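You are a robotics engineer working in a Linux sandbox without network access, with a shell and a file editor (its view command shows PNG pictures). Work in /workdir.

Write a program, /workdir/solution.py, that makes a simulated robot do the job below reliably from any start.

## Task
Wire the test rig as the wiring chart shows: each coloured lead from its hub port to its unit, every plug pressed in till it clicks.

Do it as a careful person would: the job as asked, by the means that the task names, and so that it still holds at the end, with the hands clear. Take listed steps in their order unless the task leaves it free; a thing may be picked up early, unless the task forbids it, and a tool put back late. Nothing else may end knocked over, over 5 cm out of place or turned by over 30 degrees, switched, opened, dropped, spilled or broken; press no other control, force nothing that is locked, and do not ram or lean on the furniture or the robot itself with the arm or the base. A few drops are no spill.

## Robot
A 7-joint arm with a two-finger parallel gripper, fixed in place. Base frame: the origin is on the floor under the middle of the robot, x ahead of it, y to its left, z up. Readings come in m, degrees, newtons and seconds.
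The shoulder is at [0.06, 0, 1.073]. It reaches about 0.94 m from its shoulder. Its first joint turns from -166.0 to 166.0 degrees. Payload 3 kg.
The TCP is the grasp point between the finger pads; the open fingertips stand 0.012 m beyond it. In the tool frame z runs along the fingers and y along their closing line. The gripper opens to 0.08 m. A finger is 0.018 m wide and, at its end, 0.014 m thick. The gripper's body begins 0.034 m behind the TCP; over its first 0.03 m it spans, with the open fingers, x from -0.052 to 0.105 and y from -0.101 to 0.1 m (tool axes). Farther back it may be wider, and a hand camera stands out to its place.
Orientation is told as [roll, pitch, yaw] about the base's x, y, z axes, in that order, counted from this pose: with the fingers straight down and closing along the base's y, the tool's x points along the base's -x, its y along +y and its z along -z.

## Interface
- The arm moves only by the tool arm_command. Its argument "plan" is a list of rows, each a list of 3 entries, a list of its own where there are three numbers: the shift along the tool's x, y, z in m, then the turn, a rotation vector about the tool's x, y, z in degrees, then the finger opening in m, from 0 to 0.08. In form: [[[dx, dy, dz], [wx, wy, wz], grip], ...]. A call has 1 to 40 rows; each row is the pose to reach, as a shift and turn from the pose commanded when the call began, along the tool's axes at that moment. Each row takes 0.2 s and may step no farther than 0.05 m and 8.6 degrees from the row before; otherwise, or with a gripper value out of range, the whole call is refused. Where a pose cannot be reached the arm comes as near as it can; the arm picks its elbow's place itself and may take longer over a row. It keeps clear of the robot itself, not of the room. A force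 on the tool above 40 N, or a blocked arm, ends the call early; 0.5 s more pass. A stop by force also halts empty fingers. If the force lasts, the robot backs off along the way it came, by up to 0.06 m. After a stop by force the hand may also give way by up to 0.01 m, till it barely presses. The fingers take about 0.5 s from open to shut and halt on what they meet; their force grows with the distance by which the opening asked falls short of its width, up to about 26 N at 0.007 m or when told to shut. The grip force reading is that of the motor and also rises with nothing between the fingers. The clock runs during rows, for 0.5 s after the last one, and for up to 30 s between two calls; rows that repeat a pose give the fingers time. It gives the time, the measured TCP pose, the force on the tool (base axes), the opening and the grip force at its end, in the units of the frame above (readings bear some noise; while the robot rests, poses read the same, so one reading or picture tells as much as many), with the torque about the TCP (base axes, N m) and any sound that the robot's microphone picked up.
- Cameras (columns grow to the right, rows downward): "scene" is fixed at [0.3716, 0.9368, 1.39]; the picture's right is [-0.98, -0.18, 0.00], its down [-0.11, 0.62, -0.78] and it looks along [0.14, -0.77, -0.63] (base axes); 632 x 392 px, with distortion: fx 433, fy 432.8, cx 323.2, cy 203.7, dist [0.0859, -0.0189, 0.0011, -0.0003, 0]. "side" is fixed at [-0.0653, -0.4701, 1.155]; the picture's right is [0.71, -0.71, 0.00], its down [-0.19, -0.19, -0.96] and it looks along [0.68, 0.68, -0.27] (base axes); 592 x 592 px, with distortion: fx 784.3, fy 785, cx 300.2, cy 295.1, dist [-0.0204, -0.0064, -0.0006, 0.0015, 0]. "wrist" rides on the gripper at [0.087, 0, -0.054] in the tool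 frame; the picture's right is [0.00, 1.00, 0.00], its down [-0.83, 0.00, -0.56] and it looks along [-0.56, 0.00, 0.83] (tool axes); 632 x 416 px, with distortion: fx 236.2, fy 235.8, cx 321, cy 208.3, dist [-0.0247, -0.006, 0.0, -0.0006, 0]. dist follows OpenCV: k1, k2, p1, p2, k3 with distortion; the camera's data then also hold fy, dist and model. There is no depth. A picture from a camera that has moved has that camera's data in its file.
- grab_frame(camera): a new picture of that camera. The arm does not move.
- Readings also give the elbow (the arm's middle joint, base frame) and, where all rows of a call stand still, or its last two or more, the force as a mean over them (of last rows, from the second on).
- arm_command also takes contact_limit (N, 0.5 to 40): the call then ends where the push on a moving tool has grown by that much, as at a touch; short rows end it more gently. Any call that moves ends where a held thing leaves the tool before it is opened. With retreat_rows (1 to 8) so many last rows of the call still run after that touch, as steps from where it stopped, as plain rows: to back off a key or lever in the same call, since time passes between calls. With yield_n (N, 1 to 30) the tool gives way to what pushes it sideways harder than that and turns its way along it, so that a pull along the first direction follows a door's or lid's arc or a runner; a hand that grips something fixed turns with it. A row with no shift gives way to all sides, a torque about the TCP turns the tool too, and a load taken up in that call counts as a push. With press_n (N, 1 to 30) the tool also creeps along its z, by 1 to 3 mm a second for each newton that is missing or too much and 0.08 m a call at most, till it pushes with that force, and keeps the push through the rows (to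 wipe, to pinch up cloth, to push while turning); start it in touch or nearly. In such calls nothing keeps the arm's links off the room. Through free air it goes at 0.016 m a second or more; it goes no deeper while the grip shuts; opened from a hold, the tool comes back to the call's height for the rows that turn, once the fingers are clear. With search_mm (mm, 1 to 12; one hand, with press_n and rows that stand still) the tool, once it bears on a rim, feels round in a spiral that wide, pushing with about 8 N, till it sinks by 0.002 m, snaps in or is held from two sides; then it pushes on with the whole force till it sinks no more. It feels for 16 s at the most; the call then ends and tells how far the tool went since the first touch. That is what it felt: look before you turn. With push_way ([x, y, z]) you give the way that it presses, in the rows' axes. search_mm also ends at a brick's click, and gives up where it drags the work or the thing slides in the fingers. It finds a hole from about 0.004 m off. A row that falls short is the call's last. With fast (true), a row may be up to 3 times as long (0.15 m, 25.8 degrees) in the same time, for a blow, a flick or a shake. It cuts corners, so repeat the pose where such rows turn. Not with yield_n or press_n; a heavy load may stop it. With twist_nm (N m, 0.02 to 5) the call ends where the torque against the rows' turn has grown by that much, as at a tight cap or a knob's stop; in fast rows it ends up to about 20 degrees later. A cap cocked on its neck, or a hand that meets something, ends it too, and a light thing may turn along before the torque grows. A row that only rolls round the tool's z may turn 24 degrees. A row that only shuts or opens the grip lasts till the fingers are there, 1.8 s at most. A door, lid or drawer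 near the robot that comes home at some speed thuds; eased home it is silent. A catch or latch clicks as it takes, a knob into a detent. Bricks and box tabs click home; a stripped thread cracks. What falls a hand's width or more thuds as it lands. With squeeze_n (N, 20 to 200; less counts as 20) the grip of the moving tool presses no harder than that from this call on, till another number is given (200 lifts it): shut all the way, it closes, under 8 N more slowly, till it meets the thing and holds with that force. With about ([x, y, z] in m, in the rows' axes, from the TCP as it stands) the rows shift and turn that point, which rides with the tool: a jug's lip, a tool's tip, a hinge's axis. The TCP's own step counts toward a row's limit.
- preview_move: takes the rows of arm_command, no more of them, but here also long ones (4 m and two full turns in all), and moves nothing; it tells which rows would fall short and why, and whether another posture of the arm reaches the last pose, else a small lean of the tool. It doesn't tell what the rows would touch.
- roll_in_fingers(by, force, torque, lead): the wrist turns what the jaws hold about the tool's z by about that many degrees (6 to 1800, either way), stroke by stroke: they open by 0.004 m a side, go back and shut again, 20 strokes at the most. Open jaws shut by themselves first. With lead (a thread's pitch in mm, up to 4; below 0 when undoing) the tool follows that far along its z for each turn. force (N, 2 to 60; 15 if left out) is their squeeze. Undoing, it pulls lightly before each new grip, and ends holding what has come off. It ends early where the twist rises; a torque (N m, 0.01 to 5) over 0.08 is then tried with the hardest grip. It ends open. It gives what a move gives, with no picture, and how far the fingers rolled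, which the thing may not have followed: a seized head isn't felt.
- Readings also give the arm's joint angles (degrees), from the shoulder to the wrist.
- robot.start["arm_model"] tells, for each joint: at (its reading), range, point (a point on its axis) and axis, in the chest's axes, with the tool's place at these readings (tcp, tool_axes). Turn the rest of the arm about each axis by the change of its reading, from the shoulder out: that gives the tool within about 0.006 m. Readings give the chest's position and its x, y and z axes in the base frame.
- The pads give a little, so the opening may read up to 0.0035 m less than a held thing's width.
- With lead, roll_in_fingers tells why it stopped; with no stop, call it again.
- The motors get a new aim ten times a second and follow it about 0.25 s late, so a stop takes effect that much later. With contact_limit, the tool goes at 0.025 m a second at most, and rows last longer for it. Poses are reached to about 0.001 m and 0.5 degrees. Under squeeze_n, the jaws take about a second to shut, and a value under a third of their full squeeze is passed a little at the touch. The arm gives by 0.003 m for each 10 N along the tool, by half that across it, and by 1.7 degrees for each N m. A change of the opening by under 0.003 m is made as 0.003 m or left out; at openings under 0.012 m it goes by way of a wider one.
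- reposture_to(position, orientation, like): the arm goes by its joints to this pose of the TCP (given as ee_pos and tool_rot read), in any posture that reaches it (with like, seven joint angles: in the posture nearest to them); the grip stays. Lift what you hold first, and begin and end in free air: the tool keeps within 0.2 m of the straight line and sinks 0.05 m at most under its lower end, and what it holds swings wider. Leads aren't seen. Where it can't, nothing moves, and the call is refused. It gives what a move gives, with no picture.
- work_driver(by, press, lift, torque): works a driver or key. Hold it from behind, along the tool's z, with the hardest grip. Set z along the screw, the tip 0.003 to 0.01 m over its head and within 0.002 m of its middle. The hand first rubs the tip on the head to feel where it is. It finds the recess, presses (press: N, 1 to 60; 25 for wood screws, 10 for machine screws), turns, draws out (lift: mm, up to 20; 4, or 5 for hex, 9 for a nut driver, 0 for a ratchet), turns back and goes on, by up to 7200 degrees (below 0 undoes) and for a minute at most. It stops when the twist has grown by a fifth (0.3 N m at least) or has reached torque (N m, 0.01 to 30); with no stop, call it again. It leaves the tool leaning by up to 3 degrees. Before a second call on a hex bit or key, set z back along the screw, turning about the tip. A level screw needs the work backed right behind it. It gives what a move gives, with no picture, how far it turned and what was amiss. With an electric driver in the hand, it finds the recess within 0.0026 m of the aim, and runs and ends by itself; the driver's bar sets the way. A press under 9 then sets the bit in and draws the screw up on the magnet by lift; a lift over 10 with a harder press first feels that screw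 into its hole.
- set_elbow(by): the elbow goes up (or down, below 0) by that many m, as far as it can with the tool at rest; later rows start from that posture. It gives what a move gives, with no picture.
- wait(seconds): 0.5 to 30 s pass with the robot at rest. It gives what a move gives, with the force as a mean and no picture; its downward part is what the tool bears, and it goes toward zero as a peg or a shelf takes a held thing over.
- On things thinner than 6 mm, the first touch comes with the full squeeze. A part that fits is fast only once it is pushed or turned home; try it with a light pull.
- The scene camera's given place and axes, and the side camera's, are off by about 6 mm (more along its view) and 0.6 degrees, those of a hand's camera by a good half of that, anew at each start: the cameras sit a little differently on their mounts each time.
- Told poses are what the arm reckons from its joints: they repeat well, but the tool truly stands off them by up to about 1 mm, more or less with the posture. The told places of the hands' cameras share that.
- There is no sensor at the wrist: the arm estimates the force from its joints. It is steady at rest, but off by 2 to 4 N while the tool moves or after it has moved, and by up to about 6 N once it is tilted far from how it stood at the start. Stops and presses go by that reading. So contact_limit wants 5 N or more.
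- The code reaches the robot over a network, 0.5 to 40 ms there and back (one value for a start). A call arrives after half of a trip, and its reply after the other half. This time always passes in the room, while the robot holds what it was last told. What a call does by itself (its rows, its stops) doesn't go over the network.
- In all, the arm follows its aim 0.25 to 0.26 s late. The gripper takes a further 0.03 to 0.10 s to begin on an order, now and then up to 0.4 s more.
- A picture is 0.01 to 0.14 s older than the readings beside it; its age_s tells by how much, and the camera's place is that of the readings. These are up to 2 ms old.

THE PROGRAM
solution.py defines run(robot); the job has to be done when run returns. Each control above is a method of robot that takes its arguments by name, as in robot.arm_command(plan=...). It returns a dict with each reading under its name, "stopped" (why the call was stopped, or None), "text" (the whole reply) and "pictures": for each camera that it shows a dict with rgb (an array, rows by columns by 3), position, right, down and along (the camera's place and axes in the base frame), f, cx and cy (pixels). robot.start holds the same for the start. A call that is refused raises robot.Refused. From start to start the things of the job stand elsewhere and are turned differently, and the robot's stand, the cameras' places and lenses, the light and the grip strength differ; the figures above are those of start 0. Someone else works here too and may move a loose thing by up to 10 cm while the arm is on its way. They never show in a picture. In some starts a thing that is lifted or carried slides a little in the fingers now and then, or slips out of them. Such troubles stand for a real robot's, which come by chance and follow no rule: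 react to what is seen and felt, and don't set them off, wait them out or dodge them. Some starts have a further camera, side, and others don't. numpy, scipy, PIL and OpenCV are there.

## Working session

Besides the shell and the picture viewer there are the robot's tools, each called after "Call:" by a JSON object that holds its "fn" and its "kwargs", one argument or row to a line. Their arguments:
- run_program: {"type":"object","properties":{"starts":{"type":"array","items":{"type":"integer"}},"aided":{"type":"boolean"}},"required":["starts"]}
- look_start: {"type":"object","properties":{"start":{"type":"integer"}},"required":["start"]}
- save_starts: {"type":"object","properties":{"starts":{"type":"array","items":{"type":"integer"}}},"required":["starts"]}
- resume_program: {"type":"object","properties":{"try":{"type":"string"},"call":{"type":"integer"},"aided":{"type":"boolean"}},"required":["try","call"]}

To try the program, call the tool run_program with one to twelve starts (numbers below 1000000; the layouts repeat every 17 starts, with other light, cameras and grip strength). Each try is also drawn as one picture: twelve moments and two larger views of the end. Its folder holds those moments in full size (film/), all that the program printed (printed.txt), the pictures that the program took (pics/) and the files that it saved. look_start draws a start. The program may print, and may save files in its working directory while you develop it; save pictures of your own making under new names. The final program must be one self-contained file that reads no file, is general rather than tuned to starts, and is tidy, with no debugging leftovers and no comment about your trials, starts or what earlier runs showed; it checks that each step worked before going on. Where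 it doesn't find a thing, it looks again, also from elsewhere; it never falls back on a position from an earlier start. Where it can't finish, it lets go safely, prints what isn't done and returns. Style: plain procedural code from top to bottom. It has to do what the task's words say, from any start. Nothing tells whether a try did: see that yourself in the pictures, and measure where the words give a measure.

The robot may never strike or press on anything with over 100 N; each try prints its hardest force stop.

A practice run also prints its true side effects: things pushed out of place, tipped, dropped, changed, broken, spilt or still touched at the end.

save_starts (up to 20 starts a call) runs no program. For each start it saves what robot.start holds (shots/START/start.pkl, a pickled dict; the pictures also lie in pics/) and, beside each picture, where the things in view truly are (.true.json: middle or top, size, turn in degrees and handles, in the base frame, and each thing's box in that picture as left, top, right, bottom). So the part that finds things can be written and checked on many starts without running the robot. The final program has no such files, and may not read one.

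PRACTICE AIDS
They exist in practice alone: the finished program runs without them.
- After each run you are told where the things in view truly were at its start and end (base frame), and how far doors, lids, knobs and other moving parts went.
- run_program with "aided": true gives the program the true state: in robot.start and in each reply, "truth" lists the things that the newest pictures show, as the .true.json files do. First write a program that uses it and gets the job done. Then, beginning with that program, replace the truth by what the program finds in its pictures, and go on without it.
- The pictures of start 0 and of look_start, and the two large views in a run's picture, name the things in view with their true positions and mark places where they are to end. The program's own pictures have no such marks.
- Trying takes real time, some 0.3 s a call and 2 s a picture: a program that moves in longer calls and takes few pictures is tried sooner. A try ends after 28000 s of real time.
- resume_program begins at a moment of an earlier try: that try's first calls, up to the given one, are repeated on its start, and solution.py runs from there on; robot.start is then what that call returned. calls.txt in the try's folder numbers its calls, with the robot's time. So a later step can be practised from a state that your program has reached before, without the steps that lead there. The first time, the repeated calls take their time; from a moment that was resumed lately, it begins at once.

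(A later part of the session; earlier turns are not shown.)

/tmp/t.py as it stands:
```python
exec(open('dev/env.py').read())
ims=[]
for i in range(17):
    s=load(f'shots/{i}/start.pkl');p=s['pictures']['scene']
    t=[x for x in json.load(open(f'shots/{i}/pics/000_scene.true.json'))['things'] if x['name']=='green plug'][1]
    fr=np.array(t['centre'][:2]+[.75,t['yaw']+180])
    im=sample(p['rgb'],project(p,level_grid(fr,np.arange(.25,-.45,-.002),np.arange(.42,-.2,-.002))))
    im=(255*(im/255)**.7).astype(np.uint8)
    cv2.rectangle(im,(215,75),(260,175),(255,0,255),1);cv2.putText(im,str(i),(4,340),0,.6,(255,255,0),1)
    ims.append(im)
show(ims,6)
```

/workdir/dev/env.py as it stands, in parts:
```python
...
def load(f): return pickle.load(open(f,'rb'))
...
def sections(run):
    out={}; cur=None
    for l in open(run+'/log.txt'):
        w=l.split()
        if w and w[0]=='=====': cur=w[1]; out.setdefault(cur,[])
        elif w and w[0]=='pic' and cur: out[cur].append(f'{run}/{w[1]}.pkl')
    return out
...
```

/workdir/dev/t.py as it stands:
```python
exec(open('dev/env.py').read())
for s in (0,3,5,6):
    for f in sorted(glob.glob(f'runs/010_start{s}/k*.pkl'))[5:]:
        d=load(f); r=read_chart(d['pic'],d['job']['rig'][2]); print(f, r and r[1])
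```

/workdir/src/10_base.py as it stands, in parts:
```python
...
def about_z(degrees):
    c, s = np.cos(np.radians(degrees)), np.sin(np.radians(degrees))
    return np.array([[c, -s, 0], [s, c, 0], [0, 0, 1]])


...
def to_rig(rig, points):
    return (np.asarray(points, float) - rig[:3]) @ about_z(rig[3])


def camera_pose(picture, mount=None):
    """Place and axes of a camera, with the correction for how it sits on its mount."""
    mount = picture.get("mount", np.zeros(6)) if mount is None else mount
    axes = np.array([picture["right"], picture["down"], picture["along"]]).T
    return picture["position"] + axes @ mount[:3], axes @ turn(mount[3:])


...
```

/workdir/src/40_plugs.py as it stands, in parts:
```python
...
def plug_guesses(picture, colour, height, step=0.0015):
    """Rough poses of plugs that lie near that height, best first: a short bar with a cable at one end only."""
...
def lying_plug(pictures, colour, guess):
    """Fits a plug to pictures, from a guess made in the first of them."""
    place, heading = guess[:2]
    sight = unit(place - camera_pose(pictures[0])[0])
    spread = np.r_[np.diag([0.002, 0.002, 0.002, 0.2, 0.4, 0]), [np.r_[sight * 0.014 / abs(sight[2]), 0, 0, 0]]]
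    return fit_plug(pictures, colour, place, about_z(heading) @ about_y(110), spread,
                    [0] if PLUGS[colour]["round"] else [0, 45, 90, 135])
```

```bash
cd /workdir; grep -v '^   \.' runs/011_start6/log.txt | grep -v '^   pic' | cut -c1-200; tail -5 runs/011_start6/log.txt | cut -c1-250; tail -4 runs/011_start0/log.txt | cut -c1-300;  tail -4 runs/011_start3/log.txt | cut -c1-300
```

```text
sockets 3.5156 9 [0.2069 0.0361 0.0847 0.0382 0.0863 0.549  0.1292 0.5364 0.1757 0.1658] [ 0.5692  0.4575  0.7959 -1.368 ]
calibrate [30, 25, 27] [4, 4, 4] [ 0.0042 -0.0026  0.0031 -0.005   0.0027  0.0039  0.5693  0.462   0.7925 -1.5509] rms 2.9446
chart (np.float32(5.6812634), array([ 0.8952,  0.4223,  0.7925, 11.4665])) 0.3491 0.0747
{'blue': (7, 4), 'green': (5, 2), 'red': (6, 0), 'yellow': (8, 1), 'white': (9, 3)} [ 0.5693  0.462   0.7925 -1.5509] [ 0.8952  0.4223  0.7925 11.4665]
===== blue7_0
track 27 [ 1.6141  0.1176 -0.025 ]
track 24 [-0.7878 -0.4339  0.0049]
fit blue [ 0.0358 -0.2177 -0.0329] [0.0284 0.9988 0.0396] 0.8587 [0.8726 0.8193]
fit blue [-0.0078 -0.2162 -0.034 ] [ 0.0846  0.988  -0.1292] 0.8573 [0.895  0.8154]
fit blue [ 0.022  -0.3819 -0.0463] [-0.5777 -0.7816 -0.2355] 0.4621 [0.3881 0.5061]
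fit blue [ 0.0012 -0.3788 -0.0426] [-0.9552  0.295  -0.0246] 0.4068 [0.4943 0.4618]
last look [0.7482] cost 1.6189 tool z [ 0.1027  0.6035 -0.7907] y [ 0.9946 -0.0758  0.0713]
held {'colour': 'blue', 'side': 1, 'pivot': array([-0.0065,  0.    ,  0.0095]), 'angle': np.float64(45.25733031941975), 'length': np.float64(0.02868753570663661)}
   true picked blue rig [-0.0072 -0.215  -0.0335] tool [-0.0005 -0.0005  0.0142] yaw 178 tilt 90
track 26 [-0.7846  0.2005  0.0522]
stance (0, 28)
track 19 [0.3579 0.3073 0.0276]
   true wiped blue rig [-0.0577  0.0003  0.0155] tool [-0.0042  0.0005  0.0164] yaw -90 tilt 0
lean 0.003 depth -1.1738 [-0.5983 -3.9169  6.8   ] 
felt -1.1738
lean 0.006 depth 1.8 [ 0.7987 -3.7805  6.1   ] 
lean 0.005 depth 2.4 [-0.667  -5.1191  9.3   ] 
ENTERED 0 0
lean 0.0086 depth 4.2 [ 0.8403 -5.38   13.    ] 
lean 0.0102 depth 8.8 [-1.2163 -3.2327 11.3   ] snap
lean 0 depth 8.7 [0.7867 0.5206 2.3   ] snap
   true pressed blue rig [0.0273 0.0005 0.0145] tool [-0.0037 -0.      0.0156] yaw -90 tilt 2
===== blue4_0
track 20 [-0.9708 -0.6068 -0.0228]
fit blue [-0.1235 -0.0513 -0.0215] [-0.771  -0.3211 -0.55  ] 0.5746 [0.8654 0.9258]
fit blue [-0.0719 -0.0364 -0.0064] [ 0.9049  0.1247 -0.4069] 0.1601 [0.612  0.2867]
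fit blue [ 0.0068  0.0077 -0.0104] [-0.804  -0.5726 -0.1604] 0.1173 [0.4599 0.    ]
last look [0.8157] cost 5.7364 tool z [ 0.0694 -0.3581 -0.9311] y [-0.1245  0.9229 -0.3643]
===== blue4_1
track 20 [ 0.8686 -0.4207 -0.0521]
fit blue [-0.1239 -0.0517 -0.0212] [-0.7403 -0.3419 -0.5788] 0.5731 [0.8882 0.924 ]
fit blue [-0.0735 -0.0352 -0.0052] [ 0.9158  0.1523 -0.3716] 0.1508 [0.6155 0.2803]
fit blue [-0.0807 -0.04    0.0021] [-0.9127 -0.3394  0.2275] 0.1422 [0.4118 0.3087]
fit blue [-0.0009  0.0121  0.0012] [0.1204 0.8413 0.527 ] 0.0703 [0.5277 0.    ]
last look [0.8182] cost 5.7345 tool z [ 0.1169 -0.3707 -0.9214] y [-0.1227  0.9152 -0.3838]
===== blue4_2
track 21 [ 0.156  -0.3133  0.0109]
fit blue [-0.1241 -0.0517 -0.0205] [-0.7423 -0.3385 -0.5782] 0.5754 [0.9087 0.9264]
fit blue [-0.0732 -0.0353 -0.0062] [ 0.9209  0.1567 -0.357 ] 0.1759 [0.6274 0.2855]
fit blue [-0.0817 -0.0403  0.0031] [-0.9063 -0.3334  0.2596] 0.1757 [0.437  0.3078]
fit blue [-0.0241  0.0104  0.0207] [-0.7779  0.1162  0.6176] 0.1526 [0.6402 0.    ]
last look [0.8647] cost 5.0327 tool z [-0.1145 -0.1642 -0.9798] y [-0.3347  0.9349 -0.1176]
held {'colour': 'blue', 'side': 0, 'pivot': array([-0.006,  0.   ,  0.009]), 'angle': np.float64(45.00870035429725), 'length': np.float64(0.027650391445458618)}
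   true picked blue rig [-0.1244 -0.0513 -0.0195] tool [-0.0027 -0.0004  0.0112] yaw -172 tilt 55
track 18 [0.1302 0.7697 0.0231]
stance (90, 28)
track 15 [-0.2658  0.6771  0.0672]
   true wiped blue rig [-0.054  -0.1037  0.0185] tool [-0.0055  0.0002  0.0123] yaw 179 tilt 6
lean 0.003 depth 1.3603 [ 1.3635 -2.4659  3.6   ] snap
lean 0.003 depth 1.4603 [ 1.7787 -3.0555  8.2   ] snap
felt 1.4603
lean 0.006 depth 0.5 [ 1.015  -0.5742  8.1   ] 
lean 0.005 depth 0.6 [ 0.1076 -0.2973 14.2   ] 
lean 0.006 depth 0.6 [-0.1846 -0.6049 16.5   ] 
lean 0.006 depth 1.5 [ 0.4587 -2.289   3.8   ] 
lean 0.005 depth 3.5 [-0.9    -3.9243  9.9   ] 
ENTERED 0 1
lean 0.0086 depth 8.6 [-3.8476 -2.099  10.6   ] snap
lean 0 depth 8.6 [-2.1124 -3.4551  3.3   ] snap
   true pressed blue rig [-0.081  -0.1024  0.0145] tool [-0.0048  0.      0.0118] yaw -90 tilt 5
===== green5_0
track 14 [-1.2694 -0.0617 -0.6135]
track 16 [-0.0928  0.3085  0.0085]
track 14 [ 0.0003 -0.3064 -0.0419]
track 15 [-0.5046  0.0699  0.0249]
===== green5_1
track 16 [ 0.3186 -0.0437  0.0325]
track 15 [-0.2612 -0.1019 -0.0206]
track 17 [0.2405 0.5494 0.01  ]
track 17 [-0.0238 -0.4452  0.0174]
===== green5_2
track 16 [ 0.1132  0.2294 -0.0056]
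track 15 [-0.0834 -0.321  -0.0196]
track 17 [0.09   0.2546 0.0181]
fit green [ 0.1294 -0.2197 -0.0118] [ 0.7653  0.4301 -0.4788] 0.4952 [0.6212 0.7154]
fit green [ 0.1752 -0.2146 -0.0456] [-0.256   0.9407  0.2226] 0.4879 [0.892  0.4579]
fit green [ 0.3136 -0.1923 -0.1125] [ 0.9095 -0.0622 -0.4111] 0.454 [0.6454 0.    ]
track 16 [-0.0279  0.0693  0.0749]
track 16 [ 0.0458  0.1806 -0.0079]
fit green [ 0.2322 -0.2127 -0.0533] [-0.0281  0.9843  0.1745] 0.6504 [0.3937 0.4761]
fit green [ 0.1594 -0.2172 -0.0341] [-0.0933  0.9909  0.097 ] 0.4557 [0.8638 0.9202]
   pic k038_view real 233
track 16 [ 0.0458  0.1806 -0.0079]
fit green [ 0.2322 -0.2127 -0.0533] [-0.0281  0.9843  0.1745] 0.6504 [0.3937 0.4761]
fit green [ 0.1594 -0.2172 -0.0341] [-0.0933  0.9909  0.097 ] 0.4557 [0.8638 0.9202]
   . 170.0 [0.4936, 0.311, 0.9513] [-1.7, -26.3, 73.9] F [1.5, -1.8, 1.2] w 0.0235 0.0 q [5, 23, 23, 107, -163, -32, 119]  
   . 297.4 [0.4258, 0.3366, 0.95] [10.1, -27.0, 29.4] F [0.0, -0.9, -1.2] w 0.0242 0.1 q [98, 23, -74, 132, -107, -32, 118]  
   pic k056_pick real 458
last look [0.7162] cost 4.0229 tool z [-0.4047 -0.293  -0.8662] y [-0.656   0.753   0.0518]
   . 299.1 [0.4316, 0.3331, 0.9442] [10.5, -26.0, 29.3] F [0.6, 0.1, -0.1] w 0.0242 0.1 q [93, 22, -69, 130, -108, -32, 119]  
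stance (0, 28)
   . 147.5 [0.4192, 0.43, 0.8045] [6.7, -23.0, 30.3] F [-0.4, 0.4, 2.2] w 0.0165 25.8 q [87, 47, -52, 118, -87, -32, 118]  
   . 148.2 [0.4188, 0.4297, 0.8043] [6.7, -23.0, 30.3] F [-0.28, 0.38, 2.18] w 0.0168 3.7 q [87, 47, -52, 118, -87, -32, 118]  
   . 151.6 [0.4172, 0.4158, 0.801] [7.3, -22.2, 27.0] F [-0.4, 0.5, 2.3] w 0.0168 3.2 q [87, 46, -52, 121, -85, -32, 118]  
```

View /workdir/runs/011_start6/film.png

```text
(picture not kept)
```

```bash
cd /workdir && python3 - <<'E'
import pickle
s=pickle.load(open('shots/0/start.pkl','rb'))
print(s['arm_model'])
E
grep -A200 'blue4_0' runs/011_start6/log.txt | grep -E '^   \.|=====|last look|held' | sed -E 's/ F \[[^]]*\]//' | cut -c1-220 | awk 'NR<22 || NR>38'
```

```text
{'at': [4.21, -22.28, -31.75, 144.89, -14.05, 55.17, -17.44], 'range': [[-164.0, 164.0], [-99.0, 99.0], [-164.0, 164.0], [6.0, 174.0], [-164.0, 164.0], [-33.0, 179.0], [-209.0, 119.0]], 'point': [[0.06, 0.0, 0.0], [0.06, 0.0, 0.0], [-0.0595, -0.0088, 0.2924], [0.0084, -0.0473, 0.319], [0.3467, -0.1746, 0.1652], [0.3467, -0.1746, 0.1652], [0.4306, -0.2009, 0.0582]], 'axis': [[0.0, 0.0, 1.0], [-0.0734, 0.9973, 0.0], [-0.3781, -0.0278, 0.9253], [0.4232, 0.8838, 0.1995], [0.7829, -0.2459, -0.5715], [0.2998, 0.954, 0.0003], [-0.0003, 0.0004, -1.0]], 'slides': [False, False, False, False, False, False, False], 'tcp': [0.4306, -0.2009, -0.0418], 'tool_axes': [[-1.0, 0.0001, 0.0003], [0.0001, 1.0, 0.0004], [-0.0003, 0.0004, -1.0]]}
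===== blue4_0
   . 65.7 [0.4162, 0.471, 0.9066] [-0.1, 10.2, -1.4] w 0.0799 0.0 q [37, 22, 14, 112, 3, 51, 50]  
   . 67.5 [0.4127, 0.3415, 0.9065] [-0.1, 10.2, -1.4] w 0.0799 0.0 q [29, 8, 12, 133, 7, 45, 38]  
   . 72.4 [0.4419, 0.4313, 0.8238] [-21.6, -1.2, 6.6] w 0.0238 0.0 q [42, 33, 11, 108, -26, 56, 63]  
last look [0.8157] cost 5.7364 tool z [ 0.0694 -0.3581 -0.9311] y [-0.1245  0.9229 -0.3643]
   . 74.0 [0.4436, 0.4175, 0.789] [-21.5, -1.2, 6.6] w 0.0238 0.1 q [41, 36, 9, 109, -28, 52, 64]  
   . 75.4 [0.4437, 0.4175, 0.7831] [-21.5, -1.2, 6.6] w 0.0238 0.1 q [42, 37, 9, 109, -28, 52, 65]  
   . 76.3 [0.4437, 0.4175, 0.7831] [-21.5, -1.2, 6.6] w 0.0186 26.0 q [42, 37, 9, 109, -28, 52, 65]  
   . 77.2 [0.4437, 0.4175, 0.783] [-21.5, -1.2, 6.6] w 0.0308 0.0 q [42, 37, 9, 109, -28, 52, 65]  
   . 79.0 [0.4394, 0.4431, 0.8599] [-21.5, -1.2, 6.7] w 0.0308 0.0 q [42, 30, 11, 106, -24, 61, 62]  
===== blue4_1
   . 80.7 [0.4148, 0.4704, 0.9064] [0.0, 10.1, -1.5] w 0.0797 0.1 q [34, 23, 18, 113, 1, 50, 51]  
   . 82.5 [0.4119, 0.3404, 0.9064] [0.0, 10.1, -1.6] w 0.0797 0.1 q [26, 8, 16, 133, 6, 45, 39]  
   . 86.5 [0.4402, 0.4307, 0.8225] [-22.6, -3.5, 7.5] w 0.024 0.0 q [40, 33, 13, 109, -31, 56, 67]  
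last look [0.8182] cost 5.7345 tool z [ 0.1169 -0.3707 -0.9214] y [-0.1227  0.9152 -0.3838]
   . 88.2 [0.4439, 0.4176, 0.7893] [-22.5, -3.5, 7.5] w 0.024 0.1 q [40, 36, 12, 110, -33, 52, 68]  
   . 89.5 [0.444, 0.4177, 0.7838] [-22.5, -3.6, 7.5] w 0.0235 0.0 q [40, 37, 12, 109, -33, 52, 68]  
   . 90.5 [0.444, 0.4177, 0.7837] [-22.5, -3.6, 7.5] w 0.0186 25.9 q [40, 37, 12, 109, -33, 52, 68]  
   . 91.6 [0.4439, 0.4177, 0.7838] [-22.4, -3.6, 7.5] w 0.0305 0.1 q [40, 37, 12, 109, -33, 52, 68]  
   . 93.3 [0.4366, 0.4441, 0.86] [-22.4, -3.6, 7.5] w 0.0305 0.0 q [40, 30, 14, 107, -28, 61, 66]  
===== blue4_2
   . 121.5 [0.4723, 0.3509, 0.8238] [0.0, -28.2, 88.5] w 0.0095 25.3 q [18, 39, 7, 106, -134, -29, 76]  
   . 122.3 [0.4725, 0.3507, 0.8279] [0.0, -27.9, 88.4] w 0.0095 26.0 q [19, 38, 7, 106, -135, -29, 77]  
   . 123.2 [0.4878, 0.3506, 0.8264] [0.0, -28.0, 88.5] w 0.0095 26.0 q [20, 40, 5, 103, -135, -31, 78]  
   . 124.2 [0.4871, 0.3507, 0.8233] [0.1, -28.1, 88.5] w 0.0095 26.3 q [20, 41, 5, 103, -135, -31, 77]  
   . 125.1 [0.4871, 0.3506, 0.8232] [0.1, -28.2, 88.6] w 0.0095 26.4 q [19, 41, 5, 103, -135, -31, 77]  
   . 126.0 [0.4871, 0.3506, 0.8232] [0.1, -28.3, 88.6] w 0.0095 25.6 q [19, 41, 5, 103, -134, -31, 76]  
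   . 126.8 [0.4868, 0.3504, 0.827] [0.0, -28.0, 88.4] w 0.0095 25.8 q [20, 40, 5, 103, -135, -31, 77]  
   . 127.7 [0.4874, 0.3523, 0.8271] [0.0, -28.0, 88.5] w 0.0095 26.0 q [20, 40, 4, 103, -135, -31, 77]  
   . 128.7 [0.4862, 0.3527, 0.8223] [0.2, -28.1, 88.5] w 0.0095 25.7 q [20, 41, 5, 103, -134, -31, 77]  
   . 129.6 [0.4861, 0.3527, 0.8203] [0.3, -28.1, 88.5] w 0.0095 26.3 q [20, 41, 5, 103, -134, -31, 77]  
   . 130.5 [0.4858, 0.3521, 0.8152] [0.3, -28.3, 88.5] w 0.0095 26.0 q [19, 42, 5, 103, -134, -31, 76]  snap
   . 131.5 [0.4858, 0.3522, 0.8152] [0.3, -28.0, 88.4] w 0.0095 26.1 q [20, 41, 5, 103, -134, -31, 76]  
   . 132.4 [0.4872, 0.3517, 0.8154] [0.3, -28.0, 88.4] w 0.0243 0.1 q [20, 41, 5, 102, -134, -31, 76]  
   . 134.2 [0.4865, 0.3186, 0.8892] [0.0, -28.2, 88.3] w 0.0243 0.1 q [0, 35, 29, 104, -163, -32, 101]  
===== green5_0
   . 135.6 [0.4853, 0.3191, 0.8964] [-0.6, -28.3, 88.6] w 0.0797 0.0 q [0, 33, 29, 105, -162, -32, 101]  
   . 137.2 [0.484, 0.318, 0.905] [-1.0, -28.6, 88.7] w 0.0797 0.0 q [0, 32, 30, 106, -161, -33, 100]  
   . 139.8 [0.4825, 0.3188, 0.9143] [-1.7, -28.8, 88.6] w 0.0797 0.0 q [-1, 30, 30, 106, -161, -32, 100]  
   . 142.1 [0.4814, 0.3185, 0.9233] [-2.0, -29.3, 88.7] w 0.0797 0.1 q [-3, 30, 32, 107, -162, -32, 102]  
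===== green5_1
   . 144.9 [0.4799, 0.3187, 0.9321] [-2.8, -29.4, 88.5] w 0.0797 0.0 q [-3, 28, 33, 108, -161, -32, 102]  
   . 147.2 [0.4794, 0.3186, 0.9406] [-3.2, -29.9, 88.6] w 0.0797 0.1 q [-5, 28, 36, 108, -163, -32, 103]  
   . 149.6 [0.4775, 0.3193, 0.949] [-3.6, -29.6, 88.4] w 0.0797 0.0 q [-5, 26, 35, 108, -162, -33, 104]  
   . 151.8 [0.4789, 0.3156, 0.9506] [-3.6, -29.6, 87.5] w 0.0797 0.0 q [-5, 25, 35, 109, -162, -32, 104]  
===== green5_2
   . 154.4 [0.4807, 0.3138, 0.953] [-3.3, -29.2, 85.4] w 0.0797 0.1 q [-4, 24, 34, 109, -162, -32, 106]  
   . 156.8 [0.4783, 0.3155, 0.9542] [-2.8, -28.3, 82.8] w 0.0797 0.0 q [-2, 23, 32, 109, -162, -32, 110]  
   . 159.3 [0.4846, 0.315, 0.9527] [-2.5, -27.9, 80.3] w 0.0797 0.0 q [0, 23, 30, 108, -163, -32, 113]  
   . 160.3 [0.4904, 0.3104, 0.9508] [-2.1, -27.1, 77.4] w 0.0797 0.0 q [1, 23, 27, 108, -163, -32, 116]  
   . 164.3 [0.4887, 0.3156, 0.9522] [-1.9, -26.8, 75.9] w 0.0797 0.1 q [3, 23, 26, 108, -164, -32, 119]  
   . 166.5 [0.4903, 0.3142, 0.9509] [-1.9, -26.8, 76.0] w 0.0797 0.0 q [3, 23, 26, 107, -164, -32, 118]  
   . 167.3 [0.4921, 0.3122, 0.9511] [-1.9, -26.8, 75.4] w 0.0797 0.1 q [3, 23, 26, 107, -163, -32, 118]  
   . 170.0 [0.4936, 0.311, 0.9513] [-1.7, -26.3, 73.9] w 0.0235 0.0 q [5, 23, 23, 107, -163, -32, 119]  
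```

```bash
cd /workdir && cat > dev/lg.sh <<'E'
# usage: lg.sh run_start [from-pattern] : compact log
grep -v '^   pic' runs/$1/log.txt | sed -n "/${2:-=====}/,/${3:-ZZZZ}/p" | sed -E 's/np.float(32|64)//g; s/array//g; s/ +/ /g; s/\[ /[/g; s/([0-9]\.[0-9]{4})[0-9]+/\1/g' | cut -c1-210
E
sh dev/lg.sh 011_start0 | grep -v '^ \.' | grep -v '^track' | awk '!/^fit/ || ($NF+0)>0.6' | head -70
```

```text
===== blue7_0
fit blue [0.0617 -0.2427 -0.0331] [-0.3155 0.9184 -0.2387] 0.8744 [0.9014 0.8149]
fit blue [0.1017 -0.2241 -0.0333] [-0.2885 0.9385 -0.1898] 0.8508 [0.877 0.8289]
last look [0.4891] cost 1.8252 tool z [-0.1887 0.4828 -0.8551] y [0.9477 0.3179 -0.0297]
===== blue7_1
fit blue [0.062 -0.2429 -0.0335] [-0.3115 0.9241 -0.2214] 0.8653 [0.8861 0.8111]
fit blue [0.102 -0.2244 -0.0337] [-0.2912 0.938 -0.1879] 0.8251 [0.8714 0.8422]
last look [0.7467] cost 1.7843 tool z [-0.0676 0.4608 -0.8849] y [0.9343 0.3403 0.1058]
held {'colour': 'blue', 'side': 1, 'pivot': ([-0.0058, 0. , 0.0099]), 'angle': (49.8844), 'length': (0.0278)}
 true picked blue rig [0.0623 -0.2425 -0.0334] tool [-0.0014 -0.0009 0.014 ] yaw -159 tilt 89
stance (0, 28)
 true wiped blue rig [-0.0566 0.0004 0.0156] tool [-0.0046 -0.0004 0.0164] yaw -90 tilt 6
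lean 0.003 depth -1.4718 [-0.1818 -1.7796 4.9 ] 
felt -1.4718
lean 0.006 depth 1.6 [-0.1971 -0.6092 2.8 ] 
lean 0.005 depth 2.4 [0.1342 -1.7669 7.9 ] 
lean 0.006 depth 2.7 [-0.2726 -2.6694 10.2 ] 
ENTERED 0 0
lean 0.0086 depth 4.3 [-0.8872 -0.7635 13.7 ] 
lean 0.0102 depth 4.7 [-1.4176 -3.3167 20. ] 
lean 0.0118 depth 4.8 [-1.7891 -4.3127 22.2 ] 
lean 0.0134 depth 5.2 [-0.4697 -3.2786 24. ] 
lean 0.015 depth 10.9 [-1.3722 -2.8718 18.1 ] 
lean 0.0166 depth 13.2 [-5.0444 -7.5765 27.3 ] snap
lean 0 depth 12.8 [0.7196 5.7256 -0.5 ] snap
 true pressed blue rig [0.0283 -0.0006 0.0146] tool [-0.0064 -0.0006 0.0124] yaw -89 tilt 7
===== blue4_0
fit blue [-0.1233 -0.0438 -0.023 ] [-0.6846 -0.3125 -0.6585] 0.604 [0.9105 0.8725]
last look [0.7503] cost 3.931 tool z [-0.0097 -0.1621 -0.9867] y [-0.285 0.9463 -0.1527]
held {'colour': 'blue', 'side': 0, 'pivot': ([-0.005, 0. , 0.008]), 'angle': (44.8877), 'length': (0.0284)}
 true picked blue rig [-0.1274 -0.0423 -0.0164] tool [0.0032 0.0003 0.0056] yaw 184 tilt 60
stance (90, 28)
 true wiped blue rig [-0.0625 -0.1034 0.0226] tool [0.0032 -0.0001 0.0057] yaw 180 tilt 28
lean 0.003 depth 1.2587 [-0.4449 0.0458 0.3 ] snap
lean 0.003 depth 3.9587 [0.0831 -0.5031 0.8 ] snap
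lean 0.003 depth 4.3587 [0.4553 0.4926 7.4 ] snap
felt 4.3587
stance (90, 28)
 true tipped blue rig [-0.0979 -0.1148 0.0606] tool [0.0035 -0.0002 0.005 ] yaw -122 tilt 34
 true wiped blue rig [-0.0901 -0.1161 0.0526] tool [0.0031 0.0003 0.005 ] yaw -131 tilt 31
lean 0.003 depth 1.7587 [1.1249 -0.4297 0.5 ] snap
lean 0.003 depth 3.7587 [0.0532 -2.1183 4.6 ] snap
lean 0.003 depth 3.8587 [-0.2047 -2.002 8.5 ] snap
felt 3.8587
lean 0.006 depth -0.1 [1.4535 -0.733 6.2 ] 
lean 0.005 depth -0.1 [1.8276 -0.5914 9.6 ] 
lean 0.006 depth 0.0 [1.676 -0.7557 11.9 ] 
lean 0.006 depth 0.2 [1.2362 -2.4191 8.8 ] 
lean 0.005 depth 0.3 [1.762 -2.1132 13. ] 
lean 0.006 depth 0.3 [1.6457 -2.371 15.4 ] 
lean 0.006 depth 0.2 [0.2831 -0.7482 5.7 ] 
lean 0.005 depth 0.3 [0.1087 -1.135 12.3 ] 
lean 0.006 depth 0.3 [0.0733 -1.0415 14.9 ] 
lean 0.006 depth 0.5 [1.5623 -1.868 9.4 ] 
lean 0.005 depth 0.5 [1.5749 -2.184 13.2 ] 
lean 0.006 depth 0.6 [1.5522 -2.4064 15.7 ] 
lean 0.006 depth 0.4 [-0.5612 -0.2124 7.8 ] 
lean 0.005 depth 0.5 [-0.2806 -0.1062 11.8 ] 
lean 0.006 depth 0.5 [-0.2806 -0.1062 14. ] 
lean 0.006 depth 0.2 [2.6087 0.4526 10. ] 
lean 0.005 depth 0.3 [2.5278 0.1012 14. ] 
lean 0.006 depth 0.3 [2.5051 -0.1212 16.6 ] 
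lean 0.006 depth 0.3 [2.0273 -0.8366 6.3 ] 
lean 0.005 depth 0.4 [1.9919 -0.7431 12.7 ] 
lean 0.006 depth 0.4 [2.1916 -0.9883 15.2 ] 
lean 0.006 depth 0.5 [-1.6254 -0.5082 10.6 ] 
lean 0.005 depth 0.5 [-0.6622 -1.6406 14.3 ] 
lean 0.006 depth 0.5 [-1.451 -0.1214 16.6 ] 
lean 0.006 depth 0.6 [-0.8115 1.2967 6.3 ] 
lean 0.005 depth 0.7 [-0.6598 1.461 12.9 ] 
```

```bash
cd /workdir && sh dev/lg.sh 011_start3 blue4_0 | grep -v '^track' | awk '!/^fit/ || ($NF+0)>0.6' | sed -E 's/ F \[[^]]*\]//' | head -50
```

```text
===== blue4_0
 . 65.9 [0.409, 0.4204, 0.9072] [0.0, 9.8, -10.1] w 0.0801 0.1 q [36, 15, 12, 123, 7, 46, 53] 
 . 67.7 [0.3868, 0.2926, 0.9068] [0.1, 9.9, -10.1] w 0.0801 0.1 q [30, 0, 9, 144, 11, 42, 41] 
fit blue [-0.1268 -0.0744 -0.0235] [-0.6851 -0.366 -0.6299] 0.8621 [0.8705 0.7328]
 . 71.7 [0.4246, 0.3408, 0.8258] [-2.7, 5.9, 15.5] w 0.0238 0.1 q [32, 19, 9, 132, -5, 34, 31] 
last look [0.8241] cost 2.9276 tool z [-0.0729 -0.0854 -0.9937] y [-0.4382 0.8977 -0.045 ]
 . 73.3 [0.4243, 0.3412, 0.787] [-10.2, 4.9, 8.6] w 0.0238 0.0 q [39, 26, 4, 129, -13, 35, 45] 
 . 74.7 [0.4241, 0.341, 0.7814] [-10.1, 4.9, 8.7] w 0.0238 0.1 q [39, 27, 4, 128, -13, 34, 45] 
 . 75.6 [0.4242, 0.341, 0.7813] [-10.1, 4.9, 8.7] w 0.0095 26.6 q [39, 27, 4, 128, -13, 34, 45] 
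held {'colour': 'blue', 'side': 0, 'pivot': ([-0.004 , 0. , 0.0071]), 'angle': (45.2382), 'length': (0.0282)}
 true picked blue rig [-0.1288 -0.0736 -0.0188] tool [0.0038 0. 0.0078] yaw 185 tilt 57
 . 78.1 [0.4281, 0.3066, 0.8729] [0.1, -9.8, -10.0] w 0.0095 25.8 q [39, 7, 0, 145, -20, 22, 67] 
stance (90, 28)
 . 79.8 [0.5015, 0.2931, 0.8452] [0.0, -28.0, -10.4] w 0.0095 25.7 q [53, 19, -21, 136, -65, 13, 107] 
 . 81.6 [0.5007, 0.2933, 0.8157] [0.0, -28.0, -10.4] w 0.0095 25.7 q [54, 24, -23, 133, -71, 10, 114] 
 . 82.8 [0.5009, 0.2929, 0.8157] [0.0, -28.0, -10.4] w 0.0098 3.6 q [54, 24, -23, 133, -71, 10, 114] 
 . 85.0 [0.4797, 0.2968, 0.8195] [0.0, -28.1, -10.4] w 0.0101 3.4 q [56, 22, -23, 136, -73, 11, 117] 
 . 85.7 [0.4797, 0.2968, 0.8194] [0.0, -28.1, -10.4] w 0.0095 26.1 q [56, 22, -23, 136, -73, 11, 117] 
 true wiped blue rig [-0.056 -0.104 0.0182] tool [-0.0008 0.0002 0.0099] yaw 180 tilt 8
 . 87.0 [0.4813, 0.2963, 0.8379] [0.0, -28.1, -10.4] w 0.0095 25.8 q [55, 18, -22, 137, -69, 13, 112] 
 . 90.2 [0.4464, 0.2958, 0.8264] [0.0, -28.1, 79.5] w 0.0095 25.9 q [-2, 33, 25, 121, -141, -17, 81] 
 . 91.2 [0.4465, 0.2957, 0.8244] [0.0, -28.1, 79.5] w 0.0095 26.0 q [-2, 33, 25, 121, -140, -17, 81] 
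lean 0.003 depth 0.9861 [0.0716 0.7245 4.2 ] snap
 . 92.1 [0.4465, 0.2957, 0.8243] [0.0, -28.2, 79.5] w 0.0095 25.9 q [-2, 33, 25, 121, -140, -17, 81] 
lean 0.003 depth 1.0861 [-0.143 0.7871 8.6 ] snap
felt 1.0861
 . 92.8 [0.4463, 0.2958, 0.8283] [0.0, -28.1, 79.5] w 0.0095 25.6 q [-2, 32, 24, 121, -140, -18, 81] 
 . 93.8 [0.4608, 0.293, 0.8273] [0.0, -28.1, 79.5] w 0.0095 26.1 q [0, 34, 22, 118, -140, -19, 81] 
 . 94.7 [0.4616, 0.2929, 0.8226] [-0.1, -28.2, 79.6] w 0.0095 26.0 q [-1, 34, 22, 118, -140, -19, 80] 
lean 0.006 depth 1.7 [0.3488 -0.2415 5.7 ] 
 . 95.6 [0.4615, 0.2929, 0.8202] [-0.1, -28.3, 79.6] w 0.0095 26.2 q [-1, 35, 23, 118, -140, -19, 80] 
lean 0.005 depth 4.1 [-0.1789 -0.1341 9.6 ] 
ENTERED 0 0
 . 96.6 [0.4614, 0.293, 0.8176] [0.0, -28.4, 79.6] w 0.0095 25.8 q [-2, 35, 23, 118, -140, -18, 79] 
lean 0.0086 depth 6.7 [-0.8229 0.0538 18.1 ] 
 . 97.5 [0.4615, 0.2929, 0.8173] [0.0, -28.6, 79.6] w 0.0095 25.9 q [-2, 35, 23, 118, -140, -18, 79] 
lean 0.0102 depth 7.0 [-1.8246 -0.0266 28.6 ] 
 . 98.4 [0.4615, 0.2928, 0.8169] [-0.1, -28.5, 79.6] w 0.0095 25.6 q [-2, 35, 23, 118, -140, -18, 79] 
lean 0.0118 depth 7.4 [-1.154 -2.0392 32.6 ] 
 . 99.4 [0.4617, 0.2927, 0.8144] [-0.1, -28.5, 79.6] w 0.0095 25.9 q [-2, 36, 23, 118, -140, -18, 79] 
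lean 0.0134 depth 9.9 [-0.6262 -1.0285 31.1 ] 
 . 100.3 [0.4614, 0.2926, 0.8131] [-0.5, -28.4, 79.7] w 0.0095 25.7 q [-2, 36, 23, 119, -139, -17, 78] stopped in row 2: the force on the tool passed its limit at 40 N (the readings are from a
lean 0.015 depth 11.2 [0.0181 2.1377 4.3 ] 
 . 101.2 [0.4615, 0.2928, 0.8131] [-0.1, -27.9, 79.5] w 0.0095 26.3 q [0, 36, 22, 118, -139, -18, 79] 
lean 0 depth 11.2 [2.1734 -0.2149 3.5 ] 
 true pressed blue rig [-0.0781 -0.1059 0.0162] tool [-0.0028 -0.0005 0.0061] yaw -91 tilt 8
 . 103.0 [0.4615, 0.2947, 0.8392] [0.0, -27.6, 79.3] w 0.0095 25.5 q [2, 31, 19, 118, -139, -21, 81] 
 . 105.2 [0.4504, 0.2983, 0.8681] [4.3, -18.8, 31.2] w 0.0 20.2 q [77, 32, -56, 126, -110, -32, 118] stopped in row 8: the held thing left the tool; the commanded pose is now the measured on
 . 106.1 [0.4502, 0.2986, 0.8681] [4.3, -18.8, 31.3] w 0.0241 0.0 q [77, 32, -55, 126, -110, -32, 118] 
 . 107.1 [0.4476, 0.2952, 0.8793] [4.2, -19.3, 31.3] w 0.0241 0.1 q [79, 30, -58, 127, -112, -32, 119] 
```

View /workdir/v/a.png

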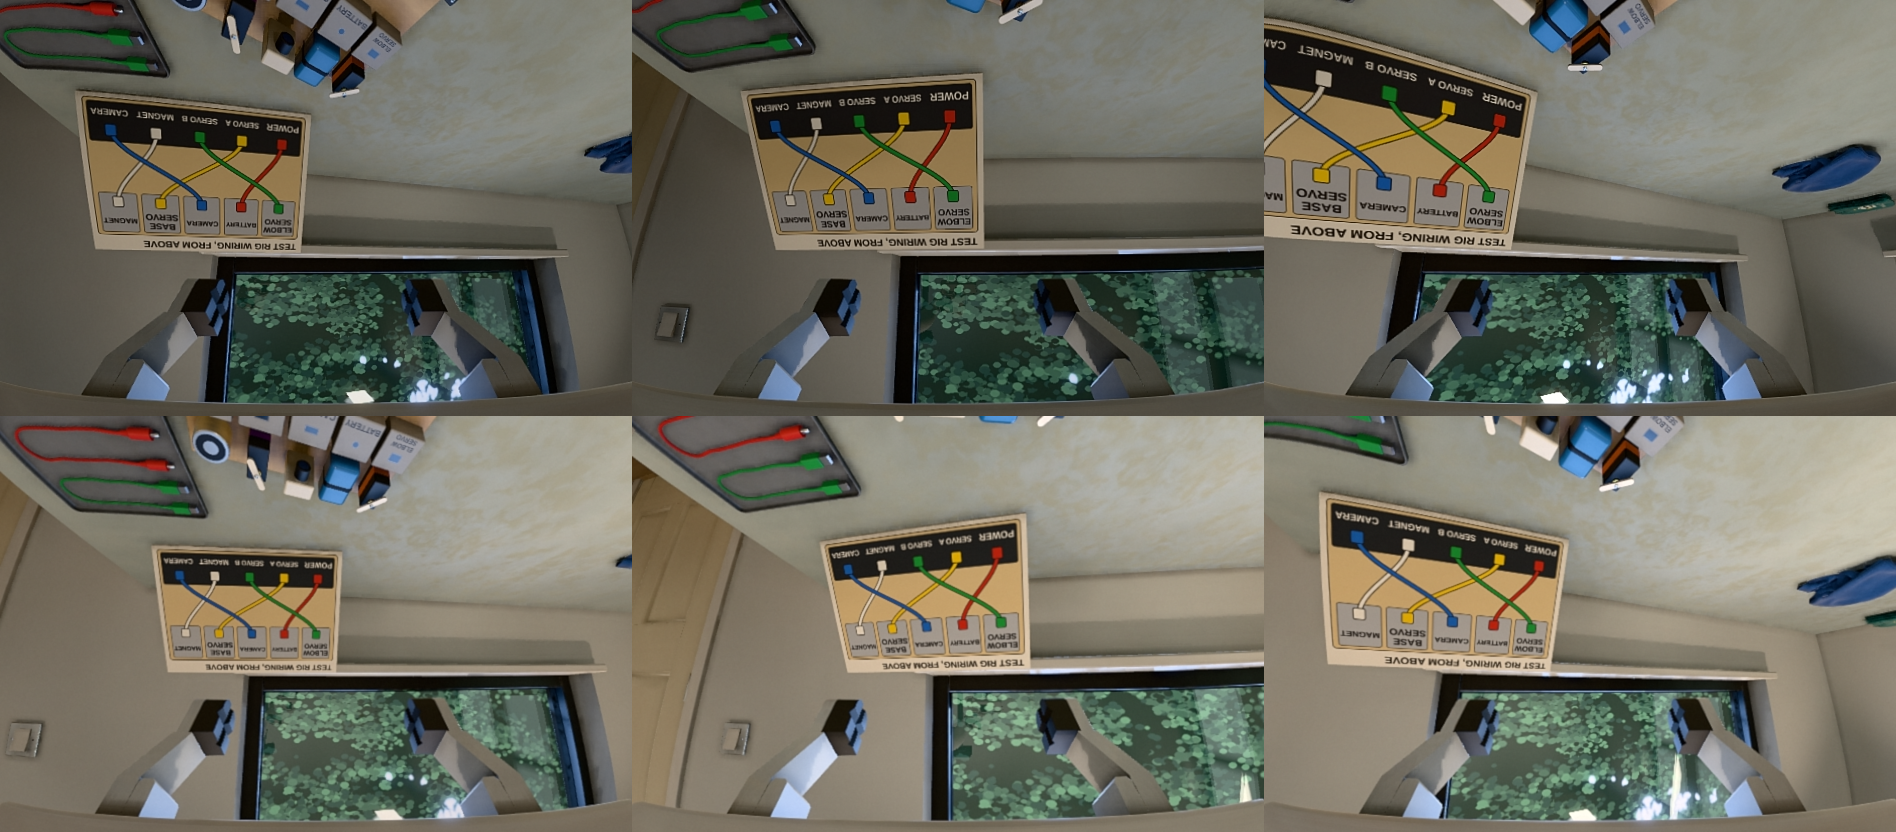

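```bash
cd /workdir && sed -i 's/pics\[3\]/pics[-1]/' dev/t.py && python3 dev/t.py >/dev/null
```

```text
(no output)
```

View /workdir/v/a.png

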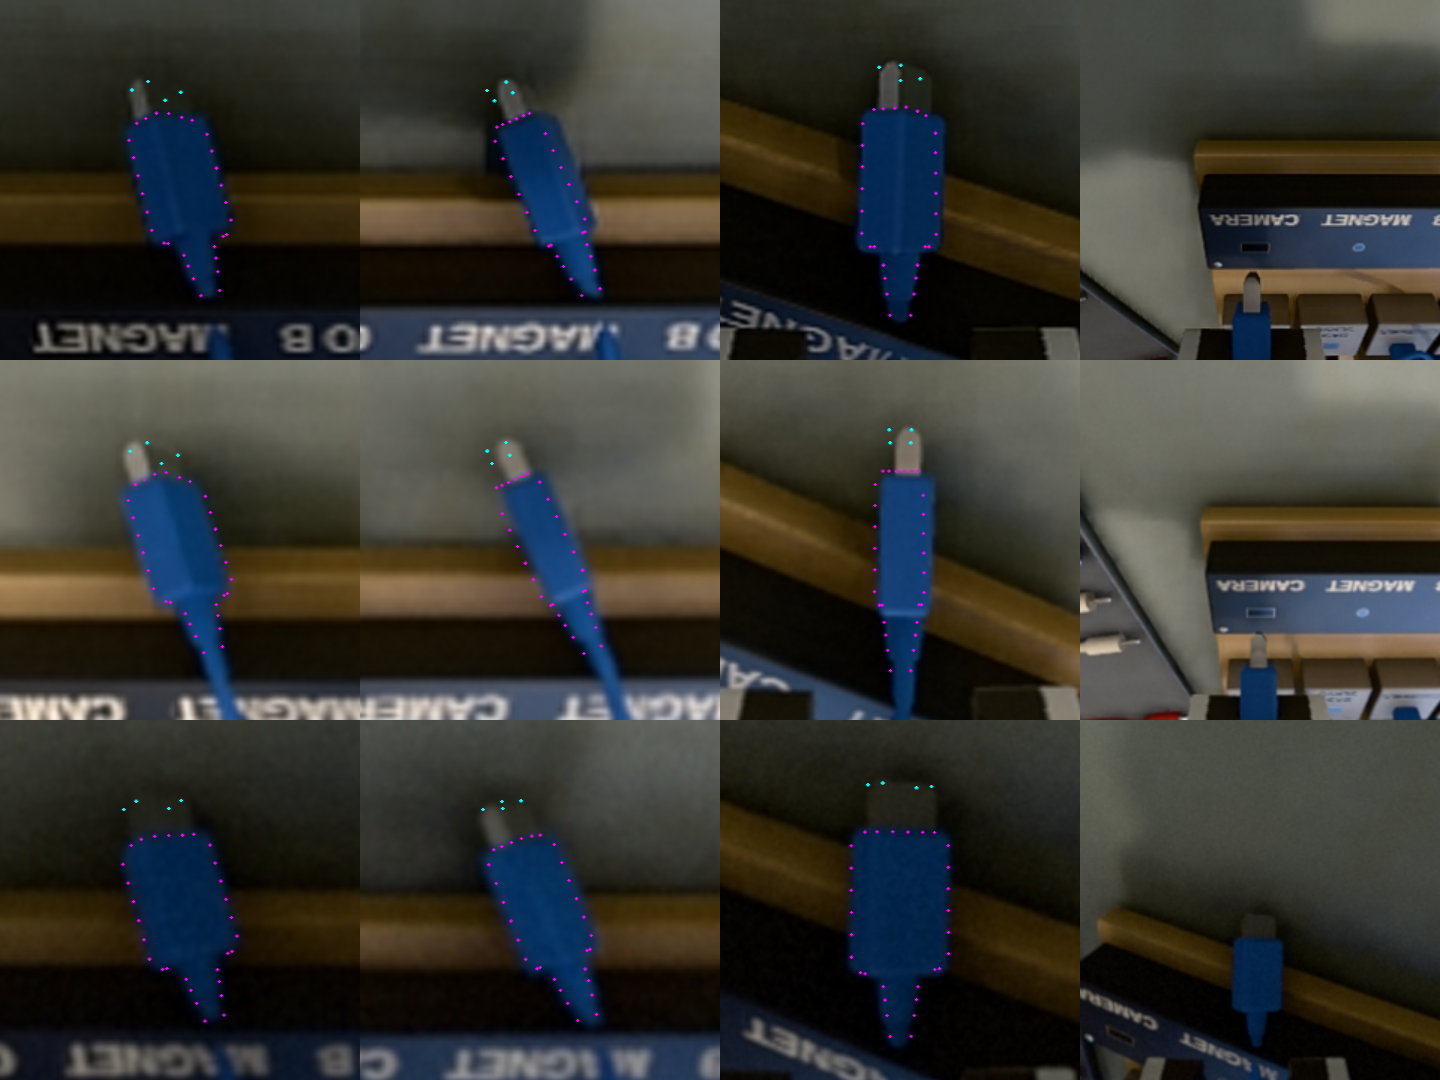

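```bash
cd /workdir && ls dev; cat > dev/t.py <<'E'
exec(open('dev/env.py').read())
for run in ('008_start3','009_start10'):
    S=sections('runs/'+run)
    print({k:len(v) for k,v in S.items()})
    for k in list(S)[:2]:
        for f in S[k]:
            d=load(f); rig=d['job']['rig']; e,L=camera_pose(d['pic'])
            print(k,f[-16:],to_rig(rig,e).round(3),(L[:,2]@about_z(rig[3])).round(2),round(d['pic'].get('opening',0),3), d['truth'] is not None)
E
python3 dev/t.py
```

```text
build.sh
e1.py
e2.py
e3.py
e4.py
e5.py
e6.py
e7.py
env.py
geo.py
head.py
lg.sh
lib0.py
mont.py
rigs.pkl
t.py
truth.py
{}
{'blue': 16, 'green': 16, 'red': 16, 'yellow': 15, 'white': 15}
blue 10/k006_view.pkl [-0.119 -0.128  0.272] [ 0.38 -0.07 -0.92] 0.08 True
blue 10/k007_view.pkl [-0.118 -0.278  0.272] [ 0.38 -0.07 -0.92] 0.08 True
blue 10/k008_view.pkl [-0.101 -0.204  0.128] [ 0.01 -0.17 -0.99] 0.08 True
blue t10/k009_run.pkl [-0.012 -0.191  0.111] [-0.02  0.18 -0.98] 0.034 True
blue t10/k010_run.pkl [-0.012 -0.192  0.071] [-0.02  0.18 -0.98] 0.016 True
blue t10/k011_run.pkl [-0.009 -0.242  0.401] [-0.02  0.18 -0.98] 0.016 True
blue t10/k012_run.pkl [-0.16   0.001  0.169] [ 0.64 -0.   -0.77] 0.016 True
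blue t10/k013_run.pkl [-0.15   0.001  0.046] [ 0.89 -0.   -0.46] 0.016 True
blue t10/k014_run.pkl [-0.165  0.002  0.046] [ 0.89 -0.01 -0.46] 0.016 True
blue 10/k015_push.pkl [-0.081  0.004  0.037] [ 0.89 -0.01 -0.46] 0.016 True
blue 10/k016_push.pkl [-0.081  0.002  0.037] [ 0.89 -0.01 -0.46] 0.016 True
blue t10/k017_run.pkl [-0.081  0.002  0.032] [ 0.89 -0.01 -0.46] 0.016 True
blue 10/k018_view.pkl [-0.18   0.082  0.234] [ 0.41 -0.01 -0.91] 0.08 True
blue 10/k019_view.pkl [-0.181 -0.079  0.233] [ 0.42 -0.01 -0.91] 0.08 True
blue 10/k020_view.pkl [-0.202 -0.106  0.125] [ 0.49 -0.   -0.87] 0.08 True
blue 10/k021_view.pkl [-0.202  0.014  0.124] [ 0.49 -0.   -0.87] 0.08 True
green 10/k022_view.pkl [-0.119 -0.128  0.272] [ 0.38 -0.07 -0.92] 0.08 True
green 10/k023_view.pkl [-0.119 -0.278  0.272] [ 0.38 -0.07 -0.92] 0.08 True
green 10/k024_view.pkl [ 0.061 -0.191  0.13 ] [ 0.01 -0.17 -0.99] 0.08 True
green t10/k025_run.pkl [ 0.151 -0.179  0.112] [-0.02  0.18 -0.98] 0.034 True
green t10/k026_run.pkl [ 0.15  -0.179  0.071] [-0.02  0.18 -0.98] 0.014 True
green t10/k027_run.pkl [ 0.154 -0.228  0.402] [-0.02  0.18 -0.98] 0.014 True
green t10/k028_run.pkl [-0.16   0.105  0.169] [ 0.64 -0.   -0.77] 0.014 True
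green t10/k029_run.pkl [-0.148  0.105  0.049] [ 0.89 -0.   -0.46] 0.014 True
green t10/k030_run.pkl [-0.162  0.105  0.05 ] [ 0.89 -0.   -0.46] 0.014 True
green 10/k031_push.pkl [-0.078  0.105  0.041] [ 0.89 -0.   -0.46] 0.014 True
green 10/k032_push.pkl [-0.079  0.105  0.041] [ 0.89 -0.   -0.46] 0.014 True
green t10/k033_run.pkl [-0.079  0.106  0.029] [ 0.89 -0.   -0.46] 0.014 True
green 10/k034_view.pkl [-0.193  0.117  0.232] [ 0.42  0.   -0.91] 0.08 True
green 10/k035_view.pkl [-0.181 -0.027  0.233] [ 0.42 -0.   -0.91] 0.08 True
green 10/k036_view.pkl [-0.252  0.024  0.121] [ 0.49 -0.01 -0.87] 0.08 True
green 10/k037_view.pkl [-0.253  0.145  0.12 ] [ 0.49 -0.01 -0.87] 0.08 True
```

```bash
cd /workdir && cat > dev/mk.py <<'E'
exec(open('dev/env.py').read())
cases=[]
def add(tag,fs,col,height,which):
    D=[load(f) for f in fs]; pics=[d['pic'] for d in D]; rig=D[0]['job']['rig']
    T=[t for t in D[1]['truth'] if t['name']==col+' plug' and (which=='tray' or to_rig(rig,t['centre'])[0]<-0.1)]
    if not T: return
    t=T[0]
    G=plug_guesses(pics[0],col,rig[2]-0.028)
    G=[g for g in G if np.linalg.norm((g[0]-t['centre'])[:2])<0.015]
    if not G: print('no guess',tag); return
    p,A,sc=lying_plug(pics[:2],col,G[0])
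    cases.append(dict(tag=tag,fs=fs,col=col,p=p,A=A,sc=sc,t=t))
for s in (10,18,24,30,32):
    for col,fs in sections(f'runs/009_start{s}').items():
        if len(fs)<10: continue
        add('tray',[fs[0],fs[1],fs[3]],col,0,'tray')
        add('Bfar',[fs[-4],fs[-3],fs[-2]],col,0,'B')
        add('Bclose',[fs[-2],fs[-1]],col,0,'B')
for s in (0,3,6):
    add('B11',sections(f'runs/011_start{s}')['blue4_0'][:3],'blue',0,'B')
pickle.dump(cases,open('dev/cases.pkl','wb')); print(len(cases))
E
time python3 dev/mk.py
```

```text
no guess Bfar
no guess Bfar
no guess tray
no guess tray
no guess Bclose
no guess Bfar
no guess Bclose
71
real	3m4.459s
user	3m2.704s
sys	0m1.919s
```

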